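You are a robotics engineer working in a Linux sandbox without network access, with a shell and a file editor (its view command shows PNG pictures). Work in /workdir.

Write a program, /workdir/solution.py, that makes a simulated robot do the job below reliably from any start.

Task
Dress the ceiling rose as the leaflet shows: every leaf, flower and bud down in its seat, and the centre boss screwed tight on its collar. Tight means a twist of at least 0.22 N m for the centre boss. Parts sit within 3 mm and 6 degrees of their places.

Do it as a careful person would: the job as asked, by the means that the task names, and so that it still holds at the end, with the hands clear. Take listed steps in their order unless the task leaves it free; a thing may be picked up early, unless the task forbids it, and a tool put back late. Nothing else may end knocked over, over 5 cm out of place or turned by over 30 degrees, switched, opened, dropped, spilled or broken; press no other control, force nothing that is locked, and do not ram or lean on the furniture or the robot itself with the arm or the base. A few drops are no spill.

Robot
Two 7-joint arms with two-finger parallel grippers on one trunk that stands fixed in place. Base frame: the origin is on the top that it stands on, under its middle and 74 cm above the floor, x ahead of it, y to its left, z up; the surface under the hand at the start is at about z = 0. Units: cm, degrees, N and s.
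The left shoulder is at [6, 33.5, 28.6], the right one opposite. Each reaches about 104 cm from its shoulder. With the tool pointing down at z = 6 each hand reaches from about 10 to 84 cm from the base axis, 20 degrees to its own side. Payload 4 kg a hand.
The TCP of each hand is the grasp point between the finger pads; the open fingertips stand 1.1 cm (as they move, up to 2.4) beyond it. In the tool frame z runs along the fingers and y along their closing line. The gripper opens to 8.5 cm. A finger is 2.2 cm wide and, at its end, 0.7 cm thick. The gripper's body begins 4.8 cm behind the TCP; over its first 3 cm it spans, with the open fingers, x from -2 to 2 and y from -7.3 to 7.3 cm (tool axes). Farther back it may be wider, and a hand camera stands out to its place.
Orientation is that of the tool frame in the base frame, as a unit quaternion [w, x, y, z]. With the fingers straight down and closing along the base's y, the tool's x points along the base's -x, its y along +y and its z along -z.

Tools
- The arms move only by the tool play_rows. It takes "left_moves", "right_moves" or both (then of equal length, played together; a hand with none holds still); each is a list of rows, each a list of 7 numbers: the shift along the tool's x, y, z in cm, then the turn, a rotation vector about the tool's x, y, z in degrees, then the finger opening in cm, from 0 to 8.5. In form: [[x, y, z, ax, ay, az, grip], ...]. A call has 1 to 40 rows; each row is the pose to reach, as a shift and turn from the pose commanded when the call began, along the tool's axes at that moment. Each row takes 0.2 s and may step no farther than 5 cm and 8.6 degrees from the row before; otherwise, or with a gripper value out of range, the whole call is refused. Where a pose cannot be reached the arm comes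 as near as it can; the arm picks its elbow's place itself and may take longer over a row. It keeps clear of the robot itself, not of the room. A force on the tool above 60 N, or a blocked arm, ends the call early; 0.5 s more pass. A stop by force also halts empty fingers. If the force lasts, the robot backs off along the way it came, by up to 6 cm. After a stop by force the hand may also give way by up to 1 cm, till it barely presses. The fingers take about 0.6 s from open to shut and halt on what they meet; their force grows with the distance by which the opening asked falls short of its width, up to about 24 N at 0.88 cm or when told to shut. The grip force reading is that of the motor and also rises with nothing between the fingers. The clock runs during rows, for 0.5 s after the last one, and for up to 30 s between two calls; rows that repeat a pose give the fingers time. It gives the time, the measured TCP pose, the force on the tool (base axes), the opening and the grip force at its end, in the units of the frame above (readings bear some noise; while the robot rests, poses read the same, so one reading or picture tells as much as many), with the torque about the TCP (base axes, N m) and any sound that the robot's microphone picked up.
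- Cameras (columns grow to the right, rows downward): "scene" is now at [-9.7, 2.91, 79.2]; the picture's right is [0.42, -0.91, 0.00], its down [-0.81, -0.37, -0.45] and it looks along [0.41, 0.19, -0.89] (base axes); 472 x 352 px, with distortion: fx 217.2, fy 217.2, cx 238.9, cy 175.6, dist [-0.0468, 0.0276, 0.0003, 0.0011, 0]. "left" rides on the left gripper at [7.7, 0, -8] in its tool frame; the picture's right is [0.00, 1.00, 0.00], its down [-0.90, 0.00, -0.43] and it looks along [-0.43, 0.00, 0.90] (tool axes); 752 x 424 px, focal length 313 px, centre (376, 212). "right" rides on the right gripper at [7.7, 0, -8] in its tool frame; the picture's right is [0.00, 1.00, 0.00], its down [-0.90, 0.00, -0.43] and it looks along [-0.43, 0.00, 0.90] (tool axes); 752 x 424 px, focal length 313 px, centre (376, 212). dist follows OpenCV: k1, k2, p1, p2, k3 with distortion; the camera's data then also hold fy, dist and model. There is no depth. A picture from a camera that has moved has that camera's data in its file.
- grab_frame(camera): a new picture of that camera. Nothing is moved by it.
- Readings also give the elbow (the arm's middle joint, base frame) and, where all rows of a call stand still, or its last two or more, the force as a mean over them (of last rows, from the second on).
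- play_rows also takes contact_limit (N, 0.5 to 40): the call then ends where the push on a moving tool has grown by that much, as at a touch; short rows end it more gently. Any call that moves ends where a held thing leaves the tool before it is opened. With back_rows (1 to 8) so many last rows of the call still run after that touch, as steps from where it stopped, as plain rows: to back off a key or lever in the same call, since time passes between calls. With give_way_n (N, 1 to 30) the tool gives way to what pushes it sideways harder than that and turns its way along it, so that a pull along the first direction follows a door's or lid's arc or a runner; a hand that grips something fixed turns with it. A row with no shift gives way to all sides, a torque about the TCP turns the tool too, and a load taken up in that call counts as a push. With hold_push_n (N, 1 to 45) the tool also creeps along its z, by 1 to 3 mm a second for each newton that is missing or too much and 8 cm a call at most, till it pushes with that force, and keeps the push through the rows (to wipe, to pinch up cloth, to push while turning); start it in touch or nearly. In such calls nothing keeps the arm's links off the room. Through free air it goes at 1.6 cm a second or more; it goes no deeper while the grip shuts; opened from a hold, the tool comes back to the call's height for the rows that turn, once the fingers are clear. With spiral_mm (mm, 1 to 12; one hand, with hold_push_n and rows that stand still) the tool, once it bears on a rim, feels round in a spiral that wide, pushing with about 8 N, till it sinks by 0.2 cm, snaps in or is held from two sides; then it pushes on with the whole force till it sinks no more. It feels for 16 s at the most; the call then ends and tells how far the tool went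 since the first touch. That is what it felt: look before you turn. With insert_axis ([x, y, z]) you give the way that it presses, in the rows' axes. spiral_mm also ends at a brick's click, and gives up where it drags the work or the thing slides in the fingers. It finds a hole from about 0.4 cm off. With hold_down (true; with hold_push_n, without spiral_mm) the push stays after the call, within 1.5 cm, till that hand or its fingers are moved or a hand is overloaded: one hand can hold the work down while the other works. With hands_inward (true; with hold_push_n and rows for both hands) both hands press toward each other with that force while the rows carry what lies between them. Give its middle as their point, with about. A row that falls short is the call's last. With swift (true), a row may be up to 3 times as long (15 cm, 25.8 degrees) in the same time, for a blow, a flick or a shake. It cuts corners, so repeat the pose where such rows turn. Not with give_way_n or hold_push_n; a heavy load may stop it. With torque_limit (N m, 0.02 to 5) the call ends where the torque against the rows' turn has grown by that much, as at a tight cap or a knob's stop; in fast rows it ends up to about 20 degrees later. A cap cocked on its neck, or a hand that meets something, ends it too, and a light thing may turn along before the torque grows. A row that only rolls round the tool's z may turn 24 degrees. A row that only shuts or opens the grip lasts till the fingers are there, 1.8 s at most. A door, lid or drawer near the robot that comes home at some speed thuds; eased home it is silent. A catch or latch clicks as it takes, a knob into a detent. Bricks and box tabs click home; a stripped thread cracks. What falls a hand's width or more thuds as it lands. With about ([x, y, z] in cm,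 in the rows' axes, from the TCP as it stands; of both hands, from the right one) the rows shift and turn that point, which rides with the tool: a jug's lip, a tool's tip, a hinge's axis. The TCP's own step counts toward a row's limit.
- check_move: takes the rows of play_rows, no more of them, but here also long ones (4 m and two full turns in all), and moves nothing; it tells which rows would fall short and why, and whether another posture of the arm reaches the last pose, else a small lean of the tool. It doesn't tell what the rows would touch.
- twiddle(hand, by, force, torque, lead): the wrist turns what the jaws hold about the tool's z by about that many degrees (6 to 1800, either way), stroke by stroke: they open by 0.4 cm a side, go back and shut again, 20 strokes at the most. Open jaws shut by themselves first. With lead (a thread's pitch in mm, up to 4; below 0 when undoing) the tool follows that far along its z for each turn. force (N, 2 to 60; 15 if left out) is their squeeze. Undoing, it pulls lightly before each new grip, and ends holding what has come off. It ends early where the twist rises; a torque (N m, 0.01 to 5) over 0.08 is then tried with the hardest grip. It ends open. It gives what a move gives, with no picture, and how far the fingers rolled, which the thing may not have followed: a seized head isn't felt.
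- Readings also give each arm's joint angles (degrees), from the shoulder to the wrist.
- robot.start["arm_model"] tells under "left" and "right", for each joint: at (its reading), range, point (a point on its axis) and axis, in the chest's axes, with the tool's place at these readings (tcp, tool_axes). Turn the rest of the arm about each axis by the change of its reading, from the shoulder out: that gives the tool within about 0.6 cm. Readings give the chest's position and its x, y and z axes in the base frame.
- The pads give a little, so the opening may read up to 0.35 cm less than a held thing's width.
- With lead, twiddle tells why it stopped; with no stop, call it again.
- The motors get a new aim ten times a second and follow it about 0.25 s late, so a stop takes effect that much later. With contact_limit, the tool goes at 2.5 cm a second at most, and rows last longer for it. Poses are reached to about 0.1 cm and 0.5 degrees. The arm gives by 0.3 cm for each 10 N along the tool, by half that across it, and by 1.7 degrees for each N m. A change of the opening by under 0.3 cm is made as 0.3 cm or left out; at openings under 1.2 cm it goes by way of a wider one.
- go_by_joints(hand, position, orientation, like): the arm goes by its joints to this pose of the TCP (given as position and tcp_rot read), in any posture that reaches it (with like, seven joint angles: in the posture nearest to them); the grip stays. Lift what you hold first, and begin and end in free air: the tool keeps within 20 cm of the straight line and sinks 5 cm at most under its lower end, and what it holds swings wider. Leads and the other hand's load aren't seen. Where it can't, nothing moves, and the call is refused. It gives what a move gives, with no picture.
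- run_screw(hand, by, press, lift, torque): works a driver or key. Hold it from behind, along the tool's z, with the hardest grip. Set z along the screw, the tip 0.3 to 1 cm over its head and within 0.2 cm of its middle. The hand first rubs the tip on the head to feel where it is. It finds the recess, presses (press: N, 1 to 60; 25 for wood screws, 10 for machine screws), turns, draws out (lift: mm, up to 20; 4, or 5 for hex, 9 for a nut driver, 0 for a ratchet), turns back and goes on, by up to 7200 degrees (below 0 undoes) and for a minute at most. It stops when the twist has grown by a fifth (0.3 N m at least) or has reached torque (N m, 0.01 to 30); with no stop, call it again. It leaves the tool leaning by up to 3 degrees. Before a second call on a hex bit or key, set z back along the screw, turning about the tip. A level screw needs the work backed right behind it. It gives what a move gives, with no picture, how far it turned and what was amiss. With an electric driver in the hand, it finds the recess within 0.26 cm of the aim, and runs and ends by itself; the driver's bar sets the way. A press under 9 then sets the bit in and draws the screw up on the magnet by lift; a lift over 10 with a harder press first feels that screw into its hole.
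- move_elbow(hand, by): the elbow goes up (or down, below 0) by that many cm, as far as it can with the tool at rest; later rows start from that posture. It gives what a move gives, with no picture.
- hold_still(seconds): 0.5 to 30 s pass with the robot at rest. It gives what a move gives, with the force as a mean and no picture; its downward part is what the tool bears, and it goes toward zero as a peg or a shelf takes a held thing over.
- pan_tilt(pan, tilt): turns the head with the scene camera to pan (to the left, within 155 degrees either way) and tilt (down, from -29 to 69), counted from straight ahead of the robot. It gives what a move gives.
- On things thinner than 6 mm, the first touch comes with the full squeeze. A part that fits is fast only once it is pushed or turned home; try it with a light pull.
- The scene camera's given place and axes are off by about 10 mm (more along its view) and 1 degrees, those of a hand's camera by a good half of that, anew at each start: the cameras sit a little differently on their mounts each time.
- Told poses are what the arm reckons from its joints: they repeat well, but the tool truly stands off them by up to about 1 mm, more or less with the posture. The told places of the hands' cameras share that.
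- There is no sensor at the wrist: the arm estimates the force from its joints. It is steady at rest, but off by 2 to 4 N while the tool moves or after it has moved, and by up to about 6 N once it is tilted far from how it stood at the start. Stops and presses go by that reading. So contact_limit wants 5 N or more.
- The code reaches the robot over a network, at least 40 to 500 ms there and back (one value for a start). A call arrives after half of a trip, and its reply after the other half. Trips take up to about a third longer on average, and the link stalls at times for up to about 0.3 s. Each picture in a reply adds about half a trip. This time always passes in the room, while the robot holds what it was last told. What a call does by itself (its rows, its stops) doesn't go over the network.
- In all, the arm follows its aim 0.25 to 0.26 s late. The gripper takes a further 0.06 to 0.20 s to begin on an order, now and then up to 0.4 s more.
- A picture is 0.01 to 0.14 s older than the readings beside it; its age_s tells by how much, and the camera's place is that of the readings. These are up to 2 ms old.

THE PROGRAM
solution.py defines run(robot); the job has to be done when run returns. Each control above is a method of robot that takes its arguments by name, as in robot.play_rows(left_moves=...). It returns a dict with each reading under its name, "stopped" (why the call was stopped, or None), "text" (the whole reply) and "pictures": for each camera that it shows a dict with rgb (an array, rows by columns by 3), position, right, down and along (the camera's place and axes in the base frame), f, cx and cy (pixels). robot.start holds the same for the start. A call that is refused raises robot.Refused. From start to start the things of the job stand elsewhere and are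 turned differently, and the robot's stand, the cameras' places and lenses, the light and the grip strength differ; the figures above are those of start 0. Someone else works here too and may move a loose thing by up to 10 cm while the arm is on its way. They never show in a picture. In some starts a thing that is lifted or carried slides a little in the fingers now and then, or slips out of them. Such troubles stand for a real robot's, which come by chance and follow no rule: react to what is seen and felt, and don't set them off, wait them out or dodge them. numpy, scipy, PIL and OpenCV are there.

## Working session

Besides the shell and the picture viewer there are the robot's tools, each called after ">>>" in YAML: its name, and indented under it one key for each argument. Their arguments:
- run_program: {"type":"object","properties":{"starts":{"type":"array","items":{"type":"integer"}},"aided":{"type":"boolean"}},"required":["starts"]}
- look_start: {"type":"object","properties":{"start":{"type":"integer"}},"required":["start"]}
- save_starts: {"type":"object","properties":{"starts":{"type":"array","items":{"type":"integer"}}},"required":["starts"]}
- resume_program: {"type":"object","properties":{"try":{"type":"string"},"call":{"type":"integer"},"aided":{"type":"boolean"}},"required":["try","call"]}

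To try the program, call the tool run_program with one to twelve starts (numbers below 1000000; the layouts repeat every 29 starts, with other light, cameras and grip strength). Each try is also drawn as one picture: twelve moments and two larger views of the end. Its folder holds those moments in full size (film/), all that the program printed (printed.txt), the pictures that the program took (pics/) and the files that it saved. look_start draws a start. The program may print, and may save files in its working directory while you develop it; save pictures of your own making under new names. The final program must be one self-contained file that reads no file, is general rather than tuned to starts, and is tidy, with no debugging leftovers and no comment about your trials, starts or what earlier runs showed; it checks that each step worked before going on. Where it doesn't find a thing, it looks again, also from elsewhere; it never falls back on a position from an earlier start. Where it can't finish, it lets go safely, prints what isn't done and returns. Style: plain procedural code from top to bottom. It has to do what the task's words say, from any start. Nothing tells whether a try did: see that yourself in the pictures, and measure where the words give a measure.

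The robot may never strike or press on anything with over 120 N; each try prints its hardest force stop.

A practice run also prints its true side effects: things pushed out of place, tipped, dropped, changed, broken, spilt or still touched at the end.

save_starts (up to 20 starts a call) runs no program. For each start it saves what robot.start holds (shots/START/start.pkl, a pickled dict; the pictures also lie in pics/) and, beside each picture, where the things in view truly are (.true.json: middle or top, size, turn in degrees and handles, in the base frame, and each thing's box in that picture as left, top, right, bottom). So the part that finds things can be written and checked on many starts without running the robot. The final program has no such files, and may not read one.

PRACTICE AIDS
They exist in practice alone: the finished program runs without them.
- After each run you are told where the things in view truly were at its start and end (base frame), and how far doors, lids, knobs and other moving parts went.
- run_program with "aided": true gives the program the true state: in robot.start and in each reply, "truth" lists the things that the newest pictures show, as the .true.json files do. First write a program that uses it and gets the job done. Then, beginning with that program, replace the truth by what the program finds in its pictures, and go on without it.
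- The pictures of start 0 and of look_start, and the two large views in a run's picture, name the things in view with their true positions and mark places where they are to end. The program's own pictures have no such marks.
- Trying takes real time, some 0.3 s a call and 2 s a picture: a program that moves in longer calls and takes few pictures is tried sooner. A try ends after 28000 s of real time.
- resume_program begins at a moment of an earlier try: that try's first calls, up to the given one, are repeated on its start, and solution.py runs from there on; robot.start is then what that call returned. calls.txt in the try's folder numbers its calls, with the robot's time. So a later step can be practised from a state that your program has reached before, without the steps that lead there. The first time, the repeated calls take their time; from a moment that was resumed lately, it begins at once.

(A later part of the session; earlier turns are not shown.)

```bash
cd /workdir; cat src/a_head.py src/b_arm.py src/c_pic.py
```

```text
"""Dress the ceiling rose in the leaflet's order: collar, boss, buds, leaves, flowers.

Lengths are in cm and angles in degrees. A pose is a 4 x 4 matrix in the base frame.
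"""
from types import SimpleNamespace

import cv2
import numpy as np
from scipy.ndimage import gaussian_filter, gaussian_filter1d, map_coordinates
from scipy.optimize import least_squares
from scipy.spatial import Delaunay
from scipy.spatial.transform import Rotation

HANDS = ("left", "right")
SHOULDER = {"left": np.array([6, 33, 28.57]), "right": np.array([6, -33, 28.57])}
JOINT_SIGN = {"left": np.array([-1, 1, 1, 1, 1, 1, 1]), "right": np.array([1, 1, -1, 1, -1, 1, -1])}
JOINT_HIGH = np.array([170, 120, 170, 145, 168, 113, 166])
JOINT_LOW = np.array([-170, -120, -170, -145, -168, 10, -166])  # the wrist is never straightened
LEG = np.array([14, 12, 20, 16, 25, 25, 50])  # how far each joint may turn in one leg of a route
UPPER_ARM, FOREARM, WRIST_TO_TCP = 42.08, 31.44, 30.95
# Posts (x, y, radius, top) round the arms' bases and round the mast: its foot, its plate and its leaning bar.
STAND = np.array([(6, 33, 5.5, 36), (6, -33, 5.5, 36), (0, 0, 5.2, 3.6), (0, 0, 3.7, 9), (5.2, 0, 2.9, 10.6), (-4.5, 0, 2.9, 10.6),
                  (-8.3, 0, 3, 12)] + [(-2.5 * k, 0, 2.3, 17 + 11 * k) for k in range(7)])
OPEN = 8.5
HIGH = 34.0  # a TCP height that clears everything on the table

ROSE_RADIUS, PLATE_HALF, PLATE_TOP, FLOOR, RIM_TOP, STUD_TOP = 14.0, 15.0, 0.6, 2.6, 3.0, 4.8
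SEAT_RING = {"bud": (6.4, 0), "leaf": (9.0, 30), "flower": (11.0, 0)}  # radius, first angle
HEIGHT = {"collar": 1.4, "boss": 5.0, "bud": 2.6, "leaf": 2.0, "flower": 2.0}
RIM_HALF_WIDTH = 0.1
ROSE_TO_WALL = 44.0
TWIST, PITCH = 0.32, 1.4  # the twist that the boss is tightened to (N m), and its thread (mm)
LEAFLET_HALF_WIDTH, LEAFLET_DEPTH, LEAFLET_HEIGHT = 21.1, 14.0, 26.3  # a tent: half its width, foot to ridge, ridge

ORDER = ("collar", "boss", "bud", "leaf", "flower")
WIDTH = {"collar": 5.6, "boss": 3.55, "bud": 1.8, "leaf": 4.0, "flower": 3.4}
LEAF_LENGTH, LEAF_ASKEW = 7.6, 4.7  # a leaf from end to end, and across at 35 degrees
ASTRAY = -1  # in place of a part's quarter turns: it lies on the rose or leans on something
# Where the pads meet a standing part (x, z), and how high the fingertips stay over its foot.
PINCH = {"collar": (0, 0.7, 0.3), "boss": (0, 2.0, 1.1), "bud": (0, 0.85, 0.55), "leaf": (0.62, 0.85, 0.55),
         "flower": (0, 0.85, 0.55)}


class Unfinished(Exception):
    """The job cannot be carried on."""


class Dropped(Exception):
    """The part has left the fingers."""


# ---------------------------------------------------------------- geometry

def shift(x=0.0, y=0.0, z=0.0):
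    pose = np.eye(4)
    pose[:3, 3] = x, y, z
    return pose


def turn(x=0.0, y=0.0, z=0.0):
    pose = np.eye(4)
    pose[:3, :3] = cv2.Rodrigues(np.radians([x, y, z]))[0]
    return pose


def offset(six):
    return shift(*six[:3]) @ turn(*six[3:6])


def six_of(pose):
    return np.r_[pose[:3, 3], Rotation.from_matrix(pose[:3, :3]).as_rotvec(degrees=True)]


def between(a, b):
    """Pose b as seen from pose a."""
    return np.linalg.solve(a, b)


def apply(pose, points):
    return np.asarray(points) @ pose[:3, :3].T + pose[:3, 3]


def bearing(vector):
    return np.degrees(np.arctan2(vector[1], vector[0]))


def ring(radius, count):
    angles = np.arange(count) * 2 * np.pi / count
    return radius * np.c_[np.cos(angles), np.sin(angles)]


def mirrored(half):
    return np.r_[half, np.array(half)[::-1] * [1, -1]]


def level(points, z):
    return np.c_[points, np.broadcast_to(z, len(points))]


def apart(a, b):
    """Distance of two poses along the table."""
    return np.hypot(*(a[:2, 3] - b[:2, 3]))


def lean(pose):
    """Angle between a pose's z axis and straight up."""
    return np.degrees(np.arccos(np.clip(pose[2, 2], -1, 1)))


def flat(pose, z):
    """The pose set level at height z."""
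    return shift(*pose[:2, 3], z) @ turn(z=bearing(pose[:, 0]))


def tool_down(yaw, pitch=0.0):
    """Fingers down and the camera looking toward yaw; a positive pitch swings the fingers that way."""
    return turn(z=yaw) @ turn(y=180 - pitch)


def lathe(*profile):
    return np.concatenate([level(ring(radius, 24), z) for radius, z in profile])


# Each part stands on z = 0 of its own frame; a leaf's tip points along x. The boss's brass foot is left out.
LEAF = mirrored([(-3.8, 0.49), (-1.63, 1.5), (0.62, 2.0), (2.21, 1.61), (3.8, 0.27)])
SHAPE = {"collar": lathe((2.81, 0), (2.81, 0.95), (2.69, 1.21), (1.5, 1.4)),
         "boss": lathe((1.3, 0.75), (1.54, 0.96), (1.81, 1.6), (1.81, 2.35), (1.73, 3.1), (1.36, 3.74), (0.3, 4.7)),
         "bud": lathe((0.9, 0), (0.92, 1.11), (0.74, 1.77), (0.6, 2.09), (0.21, 2.47)),
         "leaf": np.r_[level(1.012 * LEAF, 0), level(1.012 * LEAF, 1.1), level([(-1.6, 0), (0.6, 0), (2.2, 0), (3.85, 0)], (1.8, 2, 1.8, 1.35))],
         "flower": lathe((1.7, 0), (1.71, 1.07), (1.56, 1.44), (0.3, 2))}
RIM = {"bud": ring(1.235, 10), "flower": ring(2.02, 12),
       "leaf": mirrored([(-4.06, 0.69), (-1.69, 1.77), (0.53, 2.28), (2.3, 1.84), (4.04, 0.39)])}


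# ---------------------------------------------------------------- the arms' shape and reach

def forward(hand, joints):
    """The tool's pose and the elbow's place at these joint angles."""
    q = joints
    upper = shift(*SHOULDER[hand]) @ turn(z=q[0]) @ turn(y=q[1]) @ turn(z=q[2]) @ shift(z=UPPER_ARM)
    wrist = upper @ turn(y=q[3]) @ shift(z=FOREARM) @ turn(z=q[4]) @ turn(y=q[5]) @ turn(z=q[6] + 180)
    return wrist @ shift(z=WRIST_TO_TCP), upper[:3, 3]


def wrist_from_shoulder(hand, pose):
    return pose[:3, 3] - WRIST_TO_TCP * pose[:3, 2] - SHOULDER[hand]


def in_reach(hand, pose):
    wrist = wrist_from_shoulder(hand, pose)
    return 25.3 < np.linalg.norm(wrist) < 72.6 and np.hypot(*wrist[:2]) > 12


def posture(hand, pose):
    """Joint angles that reach the pose with the elbow straight up, or None."""
    if not in_reach(hand, pose):
        return None
    wrist = wrist_from_shoulder(hand, pose)
    span = np.linalg.norm(wrist)
    bend = np.degrees(np.arccos((span**2 - UPPER_ARM**2 - FOREARM**2) / (2 * UPPER_ARM * FOREARM)))
    rise = np.degrees(np.arccos((span**2 + UPPER_ARM**2 - FOREARM**2) / (2 * UPPER_ARM * span)))
    arm = [bearing(wrist), np.degrees(np.arccos(wrist[2] / span)) - rise, 0, bend]
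    rest = between(turn(z=arm[0]) @ turn(y=arm[1] + bend), pose)
    joints = np.r_[arm, bearing(rest[:, 2]), lean(rest), bearing([rest[2, 0], -rest[2, 1]])]
    return joints if joint_room(joints) > 0 else None


def joint_room(joints):
    return np.minimum(JOINT_HIGH - joints, joints - JOINT_LOW).min()


def fingertip(width):
    """How far the fingertips stand beyond the TCP at this opening."""
    return 5.7 * np.sqrt(1 - (width / 11.4 - 0.091) ** 2) - 3.23


def finger_balls(width):
    """Balls (x, y, z, radius) in the tool's frame that fill the two fingers."""
    tip, inner = fingertip(width), width / 2
    one = [(x, inner + 0.35, tip - 0.35, 0.35) for x in (-0.75, 0, 0.75)]
    one += [(x, inner + 0.65, tip - back, 0.65) for x in (-0.45, 0.45) for back in (1.35, 2.2, 3.1)]
    one += [(0, inner + 1.2, tip - 4.2, 1.3), (0, inner + 1.9, tip - 5.6, 1.8), (0, 5.2, -6.3, 2.1)]
    return np.r_[one, np.array(one) * [1, -1, 1, 1]]


def hand_balls(width):
    """The same for fingers, palm, cameras and wrist."""
    body = [(0, 2, -6.9, 2.1), (0, -2, -6.9, 2.1), (0, 0, -12, 3.9), (-3.9, 0, -10, 2), (4.6, 0, -10.5, 2),
            (8.2, 0, -9.8, 2.3), (5.9, 2.7, -15.5, 2.5), (5.9, -2.7, -15.5, 2.5)]
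    return np.r_[finger_balls(width), body, [(0, 0, -back, 4.8) for back in (17, 22, 27, 32)]]


def balls_at(pose, balls):
    return np.c_[apply(pose, balls[:, :3]), balls[:, 3]]


def arm_balls(hand, pose, joints, balls):
    """The hand's balls at this pose together with those of the arm."""
    wrist, elbow = apply(pose, [0, 0, -WRIST_TO_TCP]), forward(hand, joints)[1]
    links = np.r_[np.linspace(wrist, elbow, 6)[1:], np.linspace(elbow, SHOULDER[hand], 7)[1:4]]
    return np.r_[balls_at(pose, balls), level(links, 4.8)]


def spacing(balls, posts):
    """How far each ball is beside and above each post (x, y, radius, top)."""
    beside = np.hypot(balls[:, None, 0] - posts[:, 0], balls[:, None, 1] - posts[:, 1])
    return beside - balls[:, 3:] - posts[:, 2], balls[:, 2:3] - balls[:, 3:] - posts[:, 3]


def clearance(balls, posts):
    return np.maximum(*spacing(balls, posts)).min(initial=np.inf)


def lift_needed(balls, posts, aside, over):
    """How far the balls must rise to be so far over each post that they are not so far aside of."""
    beside, above = spacing(balls, posts)
    return max(0.0, over - np.where(beside < aside, above, np.inf).min())


def park_pose(hand):
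    side = np.sign(SHOULDER[hand][1])
    return shift(*SHOULDER[hand][:2], HIGH + 3) @ turn(z=75 * side) @ shift(32) @ tool_down(180)


def robot_posts(hand):
    """The mast, both arms' bases, and the other arm where it is parked."""
    other = HANDS[hand == "left"]
    parked = np.linspace(SHOULDER[other][:2], park_pose(other)[:2, 3], 5)
    return np.r_[STAND, [(x, y, 6, 75) for x, y in parked]]


# ---------------------------------------------------------------- pictures

def make_shot(picture, mount, hand_in_view):
    """A picture with its camera's corrected pose, and the pixels that the hand's balls leave free."""
    rgb, focal, centre = picture["rgb"], picture["f"], np.array([picture["cx"], picture["cy"]])
    if "dist" in picture:
        lens = np.array([[focal, 0, centre[0]], [0, picture["fy"], centre[1]], [0, 0, 1]])
        rgb = cv2.undistort(np.ascontiguousarray(rgb), lens, np.array(picture["dist"], float))
    told = shift(*picture["position"])
    told[:3, :3] = Rotation.from_matrix(np.c_[picture["right"], picture["down"], picture["along"]]).as_matrix()
    red, green, blue = cv2.split(cv2.GaussianBlur(rgb.astype(np.float32), (0, 0), 0.6) + 3)
    tint = cv2.GaussianBlur(blue, (0, 0), 0.8) / cv2.GaussianBlur(red, (0, 0), 0.8)
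    white = np.log((red + green + blue) / 3 * np.minimum(tint / 0.7, 1) ** 2 + 2)
    shot = SimpleNamespace(told=told, pose=told @ mount, focal=focal, centre=centre - 0.5, red=red, tint=tint,
                           white=white, pale=2 * np.log(tint.clip(0.45, 0.8)), free=np.ones(red.shape, np.uint8))
    for *place, radius in hand_in_view:
        depth = apply(np.linalg.inv(shot.pose), place)[2]
        if depth > 2:
            pixel = project(shot, np.array(place)).round().astype(int)
            cv2.circle(shot.free, pixel.tolist(), int(focal * (1.15 * radius + 0.2) / depth), 0, -1)
    return shot


def whiteness(shot, z):
    """The image that best tells a part at this height from its ground: on the rose, colour alone does."""
    return shot.pale if z > PLATE_TOP else shot.white


def project(shot, points):
    local = (points - shot.pose[:3, 3]) @ shot.pose[:3, :3]
    return shot.centre + shot.focal * local[..., :2] / np.maximum(local[..., 2:], 0.05)


def back_project(shot, pixels, z):
    """Where the rays through these pixels meet the level z."""
    rays = level((np.reshape(pixels, (-1, 2)) - shot.centre) / shot.focal, 1) @ shot.pose[:3, :3].T
    return shot.pose[:3, 3] + rays * (z - shot.pose[2, 3]) / np.minimum(rays[:, 2:], -0.02)


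def sample(image, pixels):
    """The image's values at these pixels, 0 outside it."""
    return map_coordinates(image, [pixels[..., 1], pixels[..., 0]], np.float32, order=1)


def in_view(shot, pixels):
    return sample(shot.free, pixels) > 0.99


def floor_grid(middle, half, step, z):
    along = np.arange(-half, half + step / 2, step)
    return np.stack(np.broadcast_arrays(middle[0] + along[:, None], middle[1] + along, z), -1)


def peaks(scores):
    """Place of each row's greatest score, to a fraction of a column, and that score (0 at a row's end)."""
    best = scores.argmax(1)
    inner = np.clip(best, 1, scores.shape[1] - 2)
    before, top, after = (scores[np.arange(len(scores)), inner + k] for k in (-1, 0, 1))
    fraction = (before - after) / np.minimum(2 * (before - 2 * top + after), -1e-9)
    return inner + np.clip(fraction, -0.5, 0.5), np.where(best == inner, top, 0)


def mark_misses(shot, pose, marks):
    """Marks are (points of a model, directions in the picture, pixels): how many pixels each is off."""
    points, normals, pixels = marks
    return ((project(shot, apply(pose, points)) - pixels) * normals).sum(1)


def solve(misses, first, slack, noise):
    """The numbers that leave the least misses, each held to zero within about its slack."""
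    slack = np.array(slack, float)

    def residuals(scaled):
        miss = misses((scaled - 1) * slack) / noise
        return np.r_[miss / (1 + (miss / 2) ** 2) ** 0.25, 2 * (scaled - 1)]
    return (least_squares(residuals, first / slack + 1, method="lm", ftol=1e-4, diff_step=1e-4).x - 1) * slack


# ---------------------------------------------------------------- the rose

def seat_poses(kind):
    """The places of one kind of part, in the frame of the rose."""
    if kind in ("collar", "boss"):
        return [shift(z=FLOOR + (kind == "boss") * HEIGHT["collar"])]
    radius, first = SEAT_RING[kind]
    return [turn(z=first + 60 * k) @ shift(radius, 0, FLOOR) for k in range(6)]


def rim_pieces():
    """Both ends of short straight pieces along the middle of every rim's top, and each piece's seat number."""
    pieces, owners = [], []
    for number, (kind, seat) in enumerate((kind, seat) for kind in RIM for seat in seat_poses(kind)):
        points = apply(seat, level(RIM[kind], RIM_TOP - FLOOR))
        for a, b in zip(points, np.roll(points, -1, 0)):
            cuts = np.linspace(a, b, 2 + int(np.linalg.norm(b - a) / 1.3))
            pieces += zip(cuts[:-1], cuts[1:])
            owners += [number] * (len(cuts) - 1)
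    return np.array(pieces), np.array(owners)


def ochre(shot):
    return ((shot.tint < 0.62) & (shot.red > 40) & (shot.free > 0)).astype(np.float32)


def find_disc(shot, middle, half):
    """The middle of the ochre disc, or None."""
    grid = floor_grid(middle, half + 17, 0.5, FLOOR)
    radius = np.linalg.norm(floor_grid((0, 0), 17, 0.5, 0), axis=2)
    inside, around = radius < ROSE_RADIUS, (radius > 15) & (radius < 17)
    kernel = (inside - 2.0 * around) / inside.sum()
    score = cv2.filter2D(sample(ochre(shot), project(shot, grid)), -1, kernel, borderType=cv2.BORDER_CONSTANT)
    return grid.reshape(-1, 3)[score.argmax(), :2] if score.max() > 0.45 else None


def find_rims(shot, middle):
    """A first pose of the rose, from the dark lines that the rims draw."""
    grid = floor_grid(middle, 17, 0.2, RIM_TOP - 0.2)
    pixels = project(shot, grid)
    light = np.log(sample(shot.red, pixels) + 5)
    usable = cv2.erode(sample(ochre(shot), pixels), np.ones((5, 5)))
    dark = (cv2.GaussianBlur(light, (0, 0), 2.5) - cv2.GaussianBlur(light, (0, 0), 1)) * usable
    found = []
    for yaw in range(-30, 30, 2):
        drawing = np.zeros((141, 141), np.float32)
        cv2.polylines(drawing, (apply(turn(z=yaw), rim_pieces()[0])[..., 1::-1] / 0.2 + 70.5).astype(np.int32), False, 1)
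        match = cv2.matchTemplate(dark, cv2.GaussianBlur(drawing, (0, 0), 1), cv2.TM_CCORR)
        _, score, _, (column, row) = cv2.minMaxLoc(match)
        found.append((score, *grid[row + 70, column + 70, :2], yaw))
    _, x, y, yaw = max(found)
    return shift(x, y) @ turn(z=yaw)


def rim_shading(offsets, slant):
    """How the brightness runs across a rim: its top, the wall that faces the camera, the shade at its foot."""
    wall = slant[:, None] * (RIM_TOP - FLOOR)
    before, behind = offsets - RIM_HALF_WIDTH, -offsets - RIM_HALF_WIDTH
    floor = -0.24 * np.exp(-np.where(offsets > 0, before - wall, behind + wall).clip(0) / 0.3)
    on_wall = -0.2 - 0.28 * before / (wall + 0.05)
    return np.where(np.abs(offsets) < RIM_HALF_WIDTH, 0, np.where((before > 0) & (before < wall), on_wall, floor))


def rim_marks(shot, rose, reach):
    """Where the rims lie in the picture. Over a wide reach all pieces of a seat decide together."""
    step, span, steps = 0.025, 24, round(reach / 0.025)
    pieces, owners = rim_pieces()
    along, middle = pieces[:, 1] - pieces[:, 0], pieces.mean(1)
    across = np.cross(along, [0, 0, 1]) / np.linalg.norm(along, axis=1, keepdims=True)
    sight = between(rose, shot.pose)[:3, 3] - middle
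    slant = (sight * across).sum(1) / sight[:, 2]
    across *= np.where(slant < 0, -1, 1)[:, None]
    spots = middle[:, None] + along[:, None] * np.linspace(-0.3, 0.3, 7)[:, None]
    offsets = np.arange(-span - steps, span + steps + 1) * step
    pixels = project(shot, apply(rose, spots[:, :, None] + across[:, None, None] * offsets[:, None]))
    seen = gaussian_filter1d(np.log(sample(shot.red, pixels).mean(1) + 5), 1, order=1, mode="nearest").clip(-0.1, 0.1)
    fine = rim_shading(np.arange(-5 * span, 5 * span + 1) * step / 5, np.abs(slant))
    wanted = gaussian_filter1d(fine, 10, order=1, mode="nearest")[:, ::5]
    wanted /= np.linalg.norm(wanted, axis=1, keepdims=True)
    scores = np.einsum("pok,pk->po", np.lib.stride_tricks.sliding_window_view(seen, 2 * span + 1, 1), wanted)
    clear = sample(ochre(shot), pixels[:, :, steps + 10:-steps - 10]).mean((1, 2)) > 0.8
    place, strength = peaks(scores)
    if reach > 0.15:
        moves = floor_grid((0, 0), 0.7 * reach, 2 * step, 0).reshape(-1, 3)
        for members in ((owners == number) & clear for number in np.unique(owners)):
            columns = (across[members] @ moves.T / step + steps).round().astype(int)
            votes = np.take_along_axis(scores[members], columns, 1).sum(0)
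            place[members], strength[members] = columns[:, votes.argmax()], votes.max() / (members.sum() + 6)
    good = clear & (strength > 0.025)
    ends = project(shot, apply(rose, pieces[good]))
    normals = (ends[:, 1] - ends[:, 0])[:, ::-1] * [1, -1]
    found = middle + across * ((place - steps) * step)[:, None]
    return middle[good], normals / np.linalg.norm(normals, axis=1, keepdims=True), project(shot, apply(rose, found[good]))


def fit_rose(shot, rose, slack, reaches):
    """The rose's pose as this one picture shows it, and the marks that agree with it."""
    change = np.zeros(6)
    for reach in reaches:
        marks = rim_marks(shot, rose @ offset(change), reach)
        change = solve(lambda six: mark_misses(shot, rose @ offset(six), marks), change, slack, 0.3 + 3 * reach)
    agree = np.abs(mark_misses(shot, rose @ offset(change), marks)) < 1.5
    return rose @ offset(change), tuple(column[agree] for column in marks)


def fit_mount(shots, marks, rose):
    """The camera's true seat on the hand and the rose's pose, from views of the rose all round."""
    def misses(numbers):
        for shot in shots:
            shot.pose = shot.told @ offset(numbers)
        pose = rose @ shift(*numbers[6:8]) @ turn(*numbers[8:])
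        return np.concatenate([mark_misses(shot, pose, seen) for shot, seen in zip(shots, marks)])
    numbers = solve(misses, np.zeros(11), (1.5, 1.5, 1.5, 1.2, 1.2, 1.2, 5, 5, 0.1, 0.1, 5), 1.0)
    return offset(numbers), rose @ shift(*numbers[6:8]) @ turn(z=numbers[10])
```

```bash
cd /workdir; cat src/c_qparts.py src/d_move.py
```

```text
# ---------------------------------------------------------------- the loose parts

def resting(kind, turns):
    """How a part rests after so many quarter turns about y: on its foot, on its side or on its face."""
    if turns == 0:
        return np.eye(4)
    return shift(z=(WIDTH if turns == 1 else HEIGHT)[kind] / 2) @ turn(y=90 * turns) @ turn(z=90) @ shift(z=-HEIGHT[kind] / 2)


def shapes(kind, turns):
    """The shapes that a part may show when it rests in this way."""
    points = apply(resting(kind, turns), SHAPE[kind])
    if kind != "leaf" or turns == 2:
        return [points]
    if turns == 0:  # a wall in the shade is as dark as the table
        return [points, points[points[:, 2] > 0.5]]
    rocked = shift(z=1.82) @ turn(x=12.5) @ shift(z=-WIDTH["leaf"] / 2)  # onto a flat of its edge
    return [apply(rocked, points) * [1, side, 1] for side in (1, -1)]


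def new_part(kind, place, turns=0, shape=0):
    """A part whose pose is place @ rest: place is level, rest is the way it stands or lies there."""
    return SimpleNamespace(kind=kind, place=place, turns=turns, rest=resting(kind, turns), points=shapes(kind, turns)[shape],
                           score=0.0, misfit=1.0)


def moved_to(part, place, turns):
    """The part at another place, resting after so many quarter turns."""
    return SimpleNamespace(**{**vars(part), "place": place}) if turns == part.turns else new_part(part.kind, place, turns)


def is_round(part):
    return part.kind != "leaf" and part.turns in (0, 2)


def outline(shot, pose, points, count=60):
    """Points along the outline of a convex model in the picture, with outward directions and pixels."""
    pixels = project(shot, apply(pose, points))
    corners = cv2.convexHull(pixels.astype(np.float32), returnPoints=False)[:, 0]
    corners = np.r_[corners, corners[0]]
    edges = np.diff(pixels[corners], axis=0)
    lengths = np.linalg.norm(edges, axis=1) + 1e-9
    run = np.interp((np.arange(count) + 0.5) / count * lengths.sum(), np.r_[0, lengths.cumsum()], np.arange(len(corners)))
    edge, share = run.astype(int), run[:, None] % 1
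    spots = points[corners[edge]] * (1 - share) + points[corners[edge + 1]] * share
    return spots, edges[edge, ::-1] * [1, -1] / lengths[edge, None], project(shot, apply(pose, spots))


def pixels_per_cm(shot, pose):
    return shot.focal / max(2.0, between(shot.pose, pose)[2, 3])


def outline_marks(shot, pose, points, reach):
    """Where the white ends, within reach cm of the model's outline."""
    spots, normals, pixels = outline(shot, pose, points)
    half = 1.5 + reach * pixels_per_cm(shot, pose)
    offsets = np.arange(-half, half + 0.01, 0.5)
    lines = pixels[:, None] + normals[:, None] * offsets[:, None]
    white = whiteness(shot, pose[2, 3])
    across = np.stack([sample(white, lines + k * normals[:, None, ::-1] * [1, -1]) for k in (-1, 0, 1)]).mean(0)
    fall = -gaussian_filter1d(np.exp(0.5 * (across - across.mean())), 1.5, order=1, mode="nearest") * 4
    place, strength = peaks(np.where(fall > 0, fall, 0) * (1 + 0.3 * offsets / half))
    good = (strength > 0.06) & in_view(shot, lines).all(1)
    return spots[good], normals[good], (pixels + normals * (0.5 * place - half)[:, None])[good]


def contrast(shot, pose, points):
    """How well a white thing on darker ground fills this outline (0 to 1), and the share of it in view."""
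    _, normals, pixels = outline(shot, pose, points)
    step = normals * (1.2 + 0.12 * pixels_per_cm(shot, pose))
    seen = in_view(shot, pixels - step) & in_view(shot, pixels + step)
    white = whiteness(shot, pose[2, 3])
    drop = sample(white, pixels - step) - sample(white, pixels + step)
    return (drop[seen] / 0.6).clip(-0.3, 1).sum() / max(1, seen.sum()), seen.mean()


def brass_seen(shot, part):
    """How much of the boss's foot shows as brass (0 to 1)."""
    pixels = project(shot, apply(part.place @ part.rest, lathe((1.1, 0.1), (1.1, 0.4))))
    return min(1, 5 * (sample(shot.tint, pixels) < 0.55)[in_view(shot, pixels)].sum() / len(pixels))


def rate_part(shots, part):
    scores = []
    for shot in shots:
        score, share = contrast(shot, part.place, part.points)
        if part.kind == "boss" and part.turns == 1:
            score += 0.25 * brass_seen(shot, part) - 0.15
        if share > 0.6:
            scores.append(score - 0.3 * (1 - share))
    part.score = np.mean(sorted(scores)[-3:]) if scores else 0.0


def fit_part(shots, part, reaches):
    """Move the part over its level till its outline lies on the edges in these pictures."""
    for reach in reaches:
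        marks = [outline_marks(shot, part.place, part.points, reach) for shot in shots]

        def moved(numbers):
            return part.place @ shift(*numbers[:2]) @ turn(z=numbers[2])

        def misses(numbers):
            pose = moved(numbers)
            return np.concatenate([mark_misses(shot, pose, seen) for shot, seen in zip(shots, marks)])
        part.place = moved(solve(misses, np.zeros(3), (2, 2, 0.01 if is_round(part) else 30), 0.7))
    rate_part(shots, part)
    gaps = np.concatenate([mark_misses(shot, part.place, outline_marks(shot, part.place, part.points, 0.4))
                           / pixels_per_cm(shot, part.place) for shot in shots])
    part.misfit = np.abs(gaps).mean() if len(gaps) > 8 else 1.0


def merit(part):
    """How well a fitted part explains its pictures; one that has toppled must do so more clearly."""
    return part.score - 5 * part.misfit - 0.06 * (part.turns > 0)


def recognise(shots, part):
    """Of all the ways in which this part may rest about here, the one that the pictures bear out best."""
    first = new_part(part.kind, part.place, part.turns)
    fit_part(shots, first, (0.7, 0.4, 0.2, 0.15))
    others = []
    for turns in range(3 if part.kind in ("leaf", "flower") else 2):
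        for shape in range(len(shapes(part.kind, turns))):
            options = [new_part(part.kind, first.place @ turn(z=spin), turns, shape) for spin in range(0, 360, 30)]
            options = options[:1] if is_round(options[0]) else options
            for option in options:
                fit_part(shots, option, (0.9, 0.6))
            others += sorted(options, key=merit)[-2:]
    for other in others:
        fit_part(shots, other, (0.5, 0.3, 0.2, 0.15))
    clear = [other for other in others if other.turns == first.turns or other.score > 0.85 or first.score < 0.5]
    best = max(clear, key=merit)
    return best if merit(best) > merit(first) + 0.06 else first


def white_patches(shot):
    """Middle, direction, length and width of each white patch that might be a part on the table."""
    z = 1.3
    step = min(0.25, 0.008 * (shot.pose[2, 3] - z))
    grid = floor_grid(shot.pose[:2, 3] + shot.pose[:2, 2] * 0.5 * shot.pose[2, 3], 1.3 * (shot.pose[2, 3] - z), step, z)
    pixels = project(shot, grid)
    seen = in_view(shot, pixels)
    white = cv2.GaussianBlur(sample(shot.white, pixels), (0, 0), 0.15 / step)
    window = np.ones((int(7 / step) | 1,) * 2, np.uint8)
    above = (white - cv2.dilate(cv2.erode(np.where(cv2.erode(np.uint8(seen), window[:9, :9]), white, 9), window), window)) * seen
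    patches = []
    for threshold in (0.7, 0.95, 1.2):
        for contour in cv2.findContours(np.uint8(above > threshold), cv2.RETR_EXTERNAL, cv2.CHAIN_APPROX_SIMPLE)[0]:
            m = cv2.moments(contour)
            if 1 < m["m00"] * step**2 < 45:
                spread, axes = np.linalg.eigh(np.array([[m["mu02"], m["mu11"]], [m["mu11"], m["mu20"]]]) / m["m00"])
                middle = grid[0, 0, :2] + step * np.array([m["m01"], m["m10"]]) / m["m00"]
                patches.append((middle, bearing(axes[:, 1]), *(4 * step * np.sqrt(spread[::-1].clip(0)))))
    return patches


def guesses(shot):
    """The parts that the white patches on the table might be."""
    for middle, yaw, length, width in white_patches(shot):
        place = shift(*middle) @ turn(z=yaw)
        if width < 2.6 and length < 4:
            yield new_part("bud", place)
        if 2.2 < width < 4.5 and length < 5.5:
            yield from (new_part("flower", place), new_part("boss", place))
        if 4.5 < width and length < 7.5:
            yield new_part("collar", place)
        if 2.5 < width < 5.3 and 5.3 < length < 9:
            yield from (new_part("leaf", place @ turn(z=flip)) for flip in (0, 180))
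        if 2.8 < width < 4.8 and 3.4 < length < 6.3:
            options = [new_part("boss", place @ turn(z=spin), 1) for spin in range(0, 360, 30)]
            yield max(options, key=lambda part: brass_seen(shot, part) + contrast(shot, part.place, part.points)[0])


def alike(a, b):
    """Whether two parts are the same in kind, in the way they rest and in direction, and nearly in place."""
    turned = abs(bearing(between(a.place, b.place)[:, 0])) > 30 and not is_round(a)
    return (a.kind, a.turns) == (b.kind, b.turns) and apart(a.place, b.place) < 0.7 and not turned


def with_best(known, tried, least):
    """The known parts and the best of the tried ones that stand clear of them."""
    parts = list(known)
    for part in sorted(tried, key=merit, reverse=True):
        if part.score > least and all(apart(part.place, other.place) > 2.8 for other in parts):
            parts.append(part)
    return parts


def find_parts(shots, shows, known):
    """Parts besides the known ones; shows(shot, place) tells whether a picture shows that place on the table."""
    tried = []
    for part in (part for shot in shots for part in guesses(shot) if shows(shot, part.place)):
        if not any(alike(part, other) for other in tried) and all(apart(part.place, other.place) > 1.5 for other in known):
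            fit_part([shot for shot in shots if shows(shot, part.place)], part, (0.7, 0.4, 0.2))
            tried.append(part)
    return with_best(known, tried, 0.7)


def find_toppled(shots, shows, known, kinds):
    """The same for parts of these kinds that rest in any way on the table."""
    tried, taken = [], [part.place for part in known]
    for shot in shots if kinds else []:
        for middle, yaw, length, _ in white_patches(shot):
            place = shift(*middle) @ turn(z=yaw)
            if length < 9 and shows(shot, place) and all(apart(place, other) > 1.5 for other in taken):
                taken.append(place)
                tried += [recognise([view for view in shots if shows(view, place)], new_part(kind, place)) for kind in kinds]
    return with_best(known, tried, 0.75)


def filled(points, step):
    """Grid points inside the convex body that these points span."""
    grid = np.mgrid[tuple(slice(low + step / 2, high, step) for low, high in zip(points.min(0), points.max(0)))].reshape(3, -1).T
    return grid[Delaunay(points).find_simplex(grid) >= 0]


def part_posts(part):
    """Posts (x, y, radius, top) that enclose the part."""
    if part.turns == ASTRAY:
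        posts = [(x, y, 0.6, z + 0.4) for x, y, z in filled(part.points, 0.7)]
    elif part.turns:
        x, y, top = np.abs(part.points).max(0)
        radius = min(x, y)
        posts = [(k * (x - 0.8 * radius) * (x > y + 0.1), k * (y - 0.8 * radius) * (y > x + 0.1), radius, top) for k in (-1, 0, 1)]
    elif part.kind == "leaf":
        posts = [(-3.1, 0, 0.85, 1.6), (-1.5, 0, 1.55, 2), (0.6, 0, 2, 2), (2.2, 0, 1.6, 1.9)]
    else:
        posts = [(0, 0, WIDTH[part.kind] / 2, 0.8 * HEIGHT[part.kind]), (0, 0, WIDTH[part.kind] / 4, HEIGHT[part.kind])]
    posts = np.array(posts, float)
    return np.c_[apply(part.place, level(posts[:, :2], 0))[:, :2], posts[:, 2], posts[:, 3] + part.place[2, 3]]


def part_balls(part):
    """Balls, in the frame of the part's place, that cover its underside."""
    return level(cv2.convexHull(part.points[:, :2].astype(np.float32))[::2, 0], 0.3) @ np.eye(3, 4) + [0, 0, 0, 0.3]


# ---------------------------------------------------------------- parts gone astray

def silhouette(shot, bodies):
    """The pixels that these convex bodies cover."""
    mask = np.zeros(shot.red.shape, np.float32)
    for points in bodies:
        if apply(np.linalg.inv(shot.pose), points)[:, 2].min() > 2:
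            cv2.fillConvexPoly(mask, cv2.convexHull(project(shot, points).round().astype(np.int32)), 1)
    return mask


def unexplained(shot, rose, bodies):
    """For each pixel, how much it speaks for (up to 1) or against plaster that belongs to none of these bodies."""
    disc = silhouette(shot, [apply(rose, lathe((ROSE_RADIUS, PLATE_TOP), (ROSE_RADIUS, FLOOR)))])
    plate = silhouette(shot, [apply(rose @ turn(z=45), level(ring(PLATE_HALF * 1.43, 4), PLATE_TOP))])
    grey = (shot.tint > 0.7) & (shot.free > 0) & (disc == 0)
    plaster = (shot.tint / np.median(shot.tint[grey]) - 0.76) / 0.1
    for zone, margin in (((plate > 0) & (disc == 0), 0.35), (plate + disc == 0, 0.6)):
        if (zone & grey).any():
            plaster[zone] = (shot.white[zone] - np.percentile(shot.white[zone & grey], 40) - margin) / 0.3
    explained = cv2.dilate(silhouette(shot, bodies), np.ones((5, 5)))
    return shot.free * plaster.clip(-1, 1) * np.where(plaster > 0, 1 - 0.85 * explained, 1 + disc)


def stray_spots(shots, votes, middle, half):
    """The spots round this middle where the pictures agree on unexplained plaster, the likeliest first."""
    grid = np.stack([floor_grid(middle, half, 0.5, z) for z in np.arange(1, 7, 0.5)], 2)
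    pixels = [project(shot, grid) for shot in shots]
    views = np.sum([in_view(shot, seen) for shot, seen in zip(shots, pixels)], 0)
    field = gaussian_filter((np.sum(list(map(sample, votes, pixels)), 0) / np.maximum(views, 2)).clip(0), 1.2)
    while field.max() > 0.27:
        spot = grid.reshape(-1, 3)[field.argmax()]
        field[np.linalg.norm((grid - spot)[..., :2], axis=3) < 5] = 0
        yield spot


def covered(shot, vote, points):
    """The sum of the votes in a convex body's outline, and the outline's area, both in pixels."""
    hull = cv2.convexHull(np.int32(16 * project(shot, points).clip(0, np.array(vote.shape[::-1]) - 1)))[:, 0]
    (left, top), (right, bottom) = hull.min(0) // 16, hull.max(0) // 16 + 1
    mask = cv2.fillConvexPoly(np.zeros((bottom - top, right - left), np.float32), hull - np.int32([16 * left, 16 * top]), 1, shift=4)
    return (mask * vote[top:bottom, left:right]).sum(), mask.sum()


def fit_stray(kind, shots, votes, posts, spot, random):
    """How much a part of this kind can explain about this spot without sinking into a post, and that part."""
    body = filled(SHAPE[kind], 0.15)
    corners, probes = SHAPE[kind] - body.mean(0), random.choice(body, 100, replace=False) - body.mean(0)
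    posts = np.r_[posts[spacing(level([spot], 8), posts)[0][0] < 0], [(0, 0, 300, 0)]]

    def rated(pose):
        gain, area = np.sum([covered(shot, vote, apply(pose, corners)) for shot, vote in zip(shots, votes)], 0)
        sunk = (np.maximum(*spacing(level(apply(pose, probes), 0.2), posts)).min(1) < 0).mean()
        return gain - area * (0.7 * sunk + 0.01 * pose[2, 3]), gain / area, pose
    best = [rated(shift(*random.normal(spot, 0.7)) @ turn(*random.uniform(-180, 180, 3))) for _ in range(400)]
    for spread in np.geomspace(0.7, 0.05, 90):
        best = sorted(best, key=lambda option: -option[0])[:max(12, int(0.88 * len(best)))]
        best = [max(old, rated(old[2] @ offset(random.normal(0, spread * np.repeat((0.6, 25), 3)))), key=lambda option: option[0])
                for old in best]
    gain, score, pose = best[0]
    place = shift(*pose[:2, 3], apply(pose, corners)[:, 2].min())
    points = apply(between(place, pose), corners)
    return gain, SimpleNamespace(kind=kind, place=place, turns=ASTRAY, rest=np.eye(4), points=points, score=score)


# ---------------------------------------------------------------- the leaflet and other things that stay

def least_white(shots, grid):
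    """For each spot of the table, how much whiter than the table it is in the picture that shows it darkest."""
    layers = []
    for shot in shots:
        pixels = project(shot, grid)
        seen = in_view(shot, pixels) & (np.linalg.norm(grid - shot.pose[:3, 3], axis=2) < 1.7 * shot.pose[2, 3])
        white = sample(shot.white, pixels)
        layers.append(np.where(seen, white - np.percentile(white[seen], 25), np.inf))
    return np.nan_to_num(np.min(layers, 0), posinf=0).astype(np.float32)


def find_leaflet(white, grid):
    """The middle of the leaflet's lower edge, with x pointing to its back, or None."""
    spots, found = floor_grid((0, 0), 25, 0.5, 0), []
    for yaw in range(-40, 41):
        x, y, _ = np.moveaxis(apply(turn(z=-yaw), spots), 2, 0)
        inside = (x > 0) & (x < 1.5) & (np.abs(y) < LEAFLET_HALF_WIDTH)
        outside = (np.abs(x + 0.25) < 1.75) & (np.abs(y) < LEAFLET_HALF_WIDTH + 3) & ~inside
        score = cv2.filter2D(white.clip(0, 1), -1, inside / inside.sum() - outside / outside.sum())
        found.append((score.max(), *grid.reshape(-1, 3)[score.argmax(), :2], yaw))
    score, x, y, yaw = max(found)
    return shift(x, y) @ turn(z=yaw) if score > 0.45 else None


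def leaflet_posts(leaflet):
    posts = []
    for x, radius in ((0.7, 1), (2.2, 1.2), (4, 1.5), (6.2, 1.8), (9, 2.2), (13, 3), (18, 4), (24, 4)):
        side = LEAFLET_HALF_WIDTH + 1 - radius
        top = min(LEAFLET_HEIGHT, 1 + x * LEAFLET_HEIGHT / LEAFLET_DEPTH)
        posts += [(*apply(leaflet, (x, y, 0))[:2], radius, top) for y in np.linspace(-side, side, int(1.4 * side / radius) + 2)]
    return np.array(posts)


def decor_posts(white, grid):
    """Posts on white things that are larger than any part."""
    solid = cv2.morphologyEx(np.uint8(white > 0.85), cv2.MORPH_CLOSE, np.ones((3, 3)))
    solid = cv2.morphologyEx(solid, cv2.MORPH_OPEN, cv2.getStructuringElement(cv2.MORPH_ELLIPSE, (15, 15)))
    spots = grid[::4, ::4][solid[::4, ::4] > 0]
    return np.c_[spots[:, :2], np.full(len(spots), 2.0), np.full(len(spots), 4.5)]


def wall_posts(middle):
    """The wall behind the table, as one very wide post."""
    return np.array([(middle[0] + ROSE_TO_WALL + 5000, middle[1], 5000, 300)])


def rose_posts(rose):
    """The disc with its rims, the stud and the plate's corners."""
    posts = [(0, 0, ROSE_RADIUS, FLOOR), (0, 0, 0.4, STUD_TOP)] + [(x, y, 4.5, RIM_TOP) for x, y in ring(9.5, 24)]
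    for quarter in range(4):
        edge = apply(turn(z=90 * quarter), level([(PLATE_HALF - 1.3, y) for y in np.linspace(-13.7, 13.7, 15)], 0))
        posts += [(x, y, 1.5, PLATE_TOP) for x, y, _ in edge]
    posts = np.array(posts)
    return np.c_[apply(rose, level(posts[:, :2], 0))[:, :2], posts[:, 2:]]


# ---------------------------------------------------------------- moving

def call(job, control, **arguments):
    """Run one of the robot's controls. True if it ran to its end."""
    job.reading = getattr(job.robot, control)(**arguments)
    if job.held is not None and (stopped_by(job, "left the tool") or opening(job, job.held.hand) < job.held.least):
        raise Dropped
    return not job.reading["stopped"] and not any("out of reach" in key for key in job.reading)


def stopped_by(job, words):
    return words in (job.reading["stopped"] or "")


def tool_pose(job, hand):
    w, x, y, z = job.reading[hand + "_tcp_rot"]
    pose = shift(*job.reading[hand + "_position"])
    pose[:3, :3] = Rotation.from_quat([x, y, z, w]).as_matrix()
    return pose


def joint_angles(job, hand):
    return np.array(job.reading[hand + "_joint angles"]) * JOINT_SIGN[hand]


def opening(job, hand):
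    return job.reading[hand + "_width"]


def play(job, hand, steps, **options):
    rows = [[*map(float, step), float(job.grip[hand])] for step in steps]
    return call(job, "play_rows", **{hand + "_moves": rows}, **options)


def set_grip(job, hand, width):
    job.grip[hand] = min(width, OPEN)
    play(job, hand, np.zeros((3, 6)))


def slide(job, hand, goal, pace=3.0, **options):
    """Move the tool straight to the goal, pace cm a row. True if it got there unhindered."""
    step = six_of(between(tool_pose(job, hand), goal))
    count = int(min(38, 1 + max(np.linalg.norm(step[:3]) / pace, np.linalg.norm(step[3:]) / 8)))
    return play(job, hand, [step * min(1, row / count) for row in range(1, count + 3)], **options)


def home_in(job, hand, goal):
    """Slide to the goal and take out what the arm falls short by."""
    for _ in range(4):
        if not slide(job, hand, goal, pace=2.0):
            return False
        if apart(tool_pose(job, hand), goal) < 0.035:
            break
    return True


def route(hand, here, there, balls, posts, aside):
    """Stops (pose, joints) from here to there, each only as high as the things on the way ask for; or None."""
    (start, first), (goal, last) = here, there
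    legs = int(1 + np.abs((last - first) / LEG).max())
    misses = [end[:3, 3] - forward(hand, q)[0][:3, 3] for end, q in ((start, first), (goal, last))]
    samples, lifts = [], []
    for t in np.linspace(0, 1, 6 * legs + 1):
        joints = first + (last - first) * t
        pose = shift(*(misses[0] * (1 - t) + misses[1] * t)) @ forward(hand, joints)[0]
        pose[2, 3] = start[2, 3] * (1 - t) + goal[2, 3] * t
        samples.append((pose, joints))
        lifts.append(lift_needed(arm_balls(hand, pose, joints, balls), posts, aside, 1.2))
        if lifts[-1] > 22 or pose[2, 3] + lifts[-1] > HIGH + 12:
            return None
    stops = []
    for index in range(0, len(samples), 6):
        pose, joints = samples[index]
        lift = max(lifts[max(0, index - 6):index + 7])
        raised = [shift(z=lift + more) @ pose for more in (0, 1.5, 3, 6)]
        raised = [up for up in raised if index == 0 or in_reach(hand, up)]
        if not raised:
            return None
        exact = posture(hand, raised[0])
        stops.append((raised[0], exact if exact is not None and np.abs(exact - joints)[[2, 4, 6]].max() < 15 else joints))
    return stops + [(goal, last)]


def stopovers(job, hand, ends, first, last):
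    """Poses to go by, with their joints: a little off either end, or upright somewhere round the shoulder."""
    draw = job.random.uniform
    for _ in range(150):
        near = [shift(*draw((-10, -10, 2), (10, 10, 14))) @ end @ shift(z=-draw(0, 10)) @ turn(*draw(-15, 15, 3)) for end in ends]
        swing, _, _, _, _, _, spin = first + (last - first) * draw(-0.1, 1.1, 7)
        upright = shift(*SHOULDER[hand][:2], draw(10, HIGH)) @ turn(z=swing) @ shift(17 + 30 * draw() ** 2) @ tool_down(180 - spin)
        yield from ((pose, posture(hand, pose)) for pose in [upright] + near if posture(hand, pose) is not None)


def go_by_joints(job, hand, pose, joints):
    x, y, z, w = Rotation.from_matrix(pose[:3, :3]).as_quat().tolist()
    try:
        return call(job, "go_by_joints", hand=hand, position=pose[:3, 3].tolist(), orientation=[w, x, y, z],
                    like=(joints * JOINT_SIGN[hand]).tolist())
    except job.robot.Refused:
        return False


def follow(job, hand, stops):
    """Straight up to the first stop, by the joints to the last but one, straight down to the last."""
    if stops[0][0][2, 3] > tool_pose(job, hand)[2, 3] + 0.2 and not slide(job, hand, stops[0][0]):
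        return False
    if not all(go_by_joints(job, hand, pose, joints) for pose, joints in stops[1:-1]):
        return False
    return stops[-2][0][2, 3] < stops[-1][0][2, 3] + 0.1 or slide(job, hand, stops[-1][0])


def find_way(job, hand, goal, detour):
    """Routes that lead the tool and what it holds to the goal one after the other, or None."""
    start, first, last = tool_pose(job, hand), joint_angles(job, hand), posture(hand, goal)
    if last is None:
        return None
    balls = np.r_[hand_balls(opening(job, hand)), job.held.balls if job.held else np.zeros((0, 4))]
    posts = np.r_[obstacles(job, hand), [(0, 0, 300, HEIGHT["bud"])]]
    ends = np.r_[arm_balls(hand, start, first, balls), arm_balls(hand, goal, last, balls)]
    aside = np.where(posts[:, 3] > 30, min(1.5, clearance(ends, posts[posts[:, 3] > 30]) - 0.3), 1.5)
    direct = not detour and route(hand, (start, first), (goal, last), balls, posts, aside)
    if direct:
        return [direct]
    from_start, to_goal = [((start, first), [])], [((goal, last), [])]
    for stop in stopovers(job, hand, (start, goal), first, last):
        (a, before), (b, after) = (min(tree, key=lambda node: np.abs((node[0][1] - stop[1]) / LEG).max() + len(node[1]))
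                                   for tree in (from_start, to_goal))
        there, onward = route(hand, a, stop, balls, posts, aside), route(hand, stop, b, balls, posts, aside)
        if there and onward:
            return before + [there, onward] + after
        if there:
            from_start.append((stop, before + [there]))
        if onward:
            to_goal.append((stop, [onward] + after))
    return None


def travel(job, hand, goal):
    """Take the tool over everything to the goal. True if it got there."""
    job.parked.discard(hand)
    for attempt in range(3):
        routes = find_way(job, hand, goal, detour=attempt > 0)
        if routes is None:
            return False
        if all(follow(job, hand, stops) for stops in routes):
            return True
    return False


def park(job, hand):
    if hand not in job.parked:
        if not travel(job, hand, park_pose(hand)):
            raise Unfinished(f"the {hand} arm could not get out of the way")
        job.parked.add(hand)


def hand_at_work(job):
    return HANDS["left" in job.parked]


def use(job, hand):
    park(job, HANDS[hand == "left"])
```

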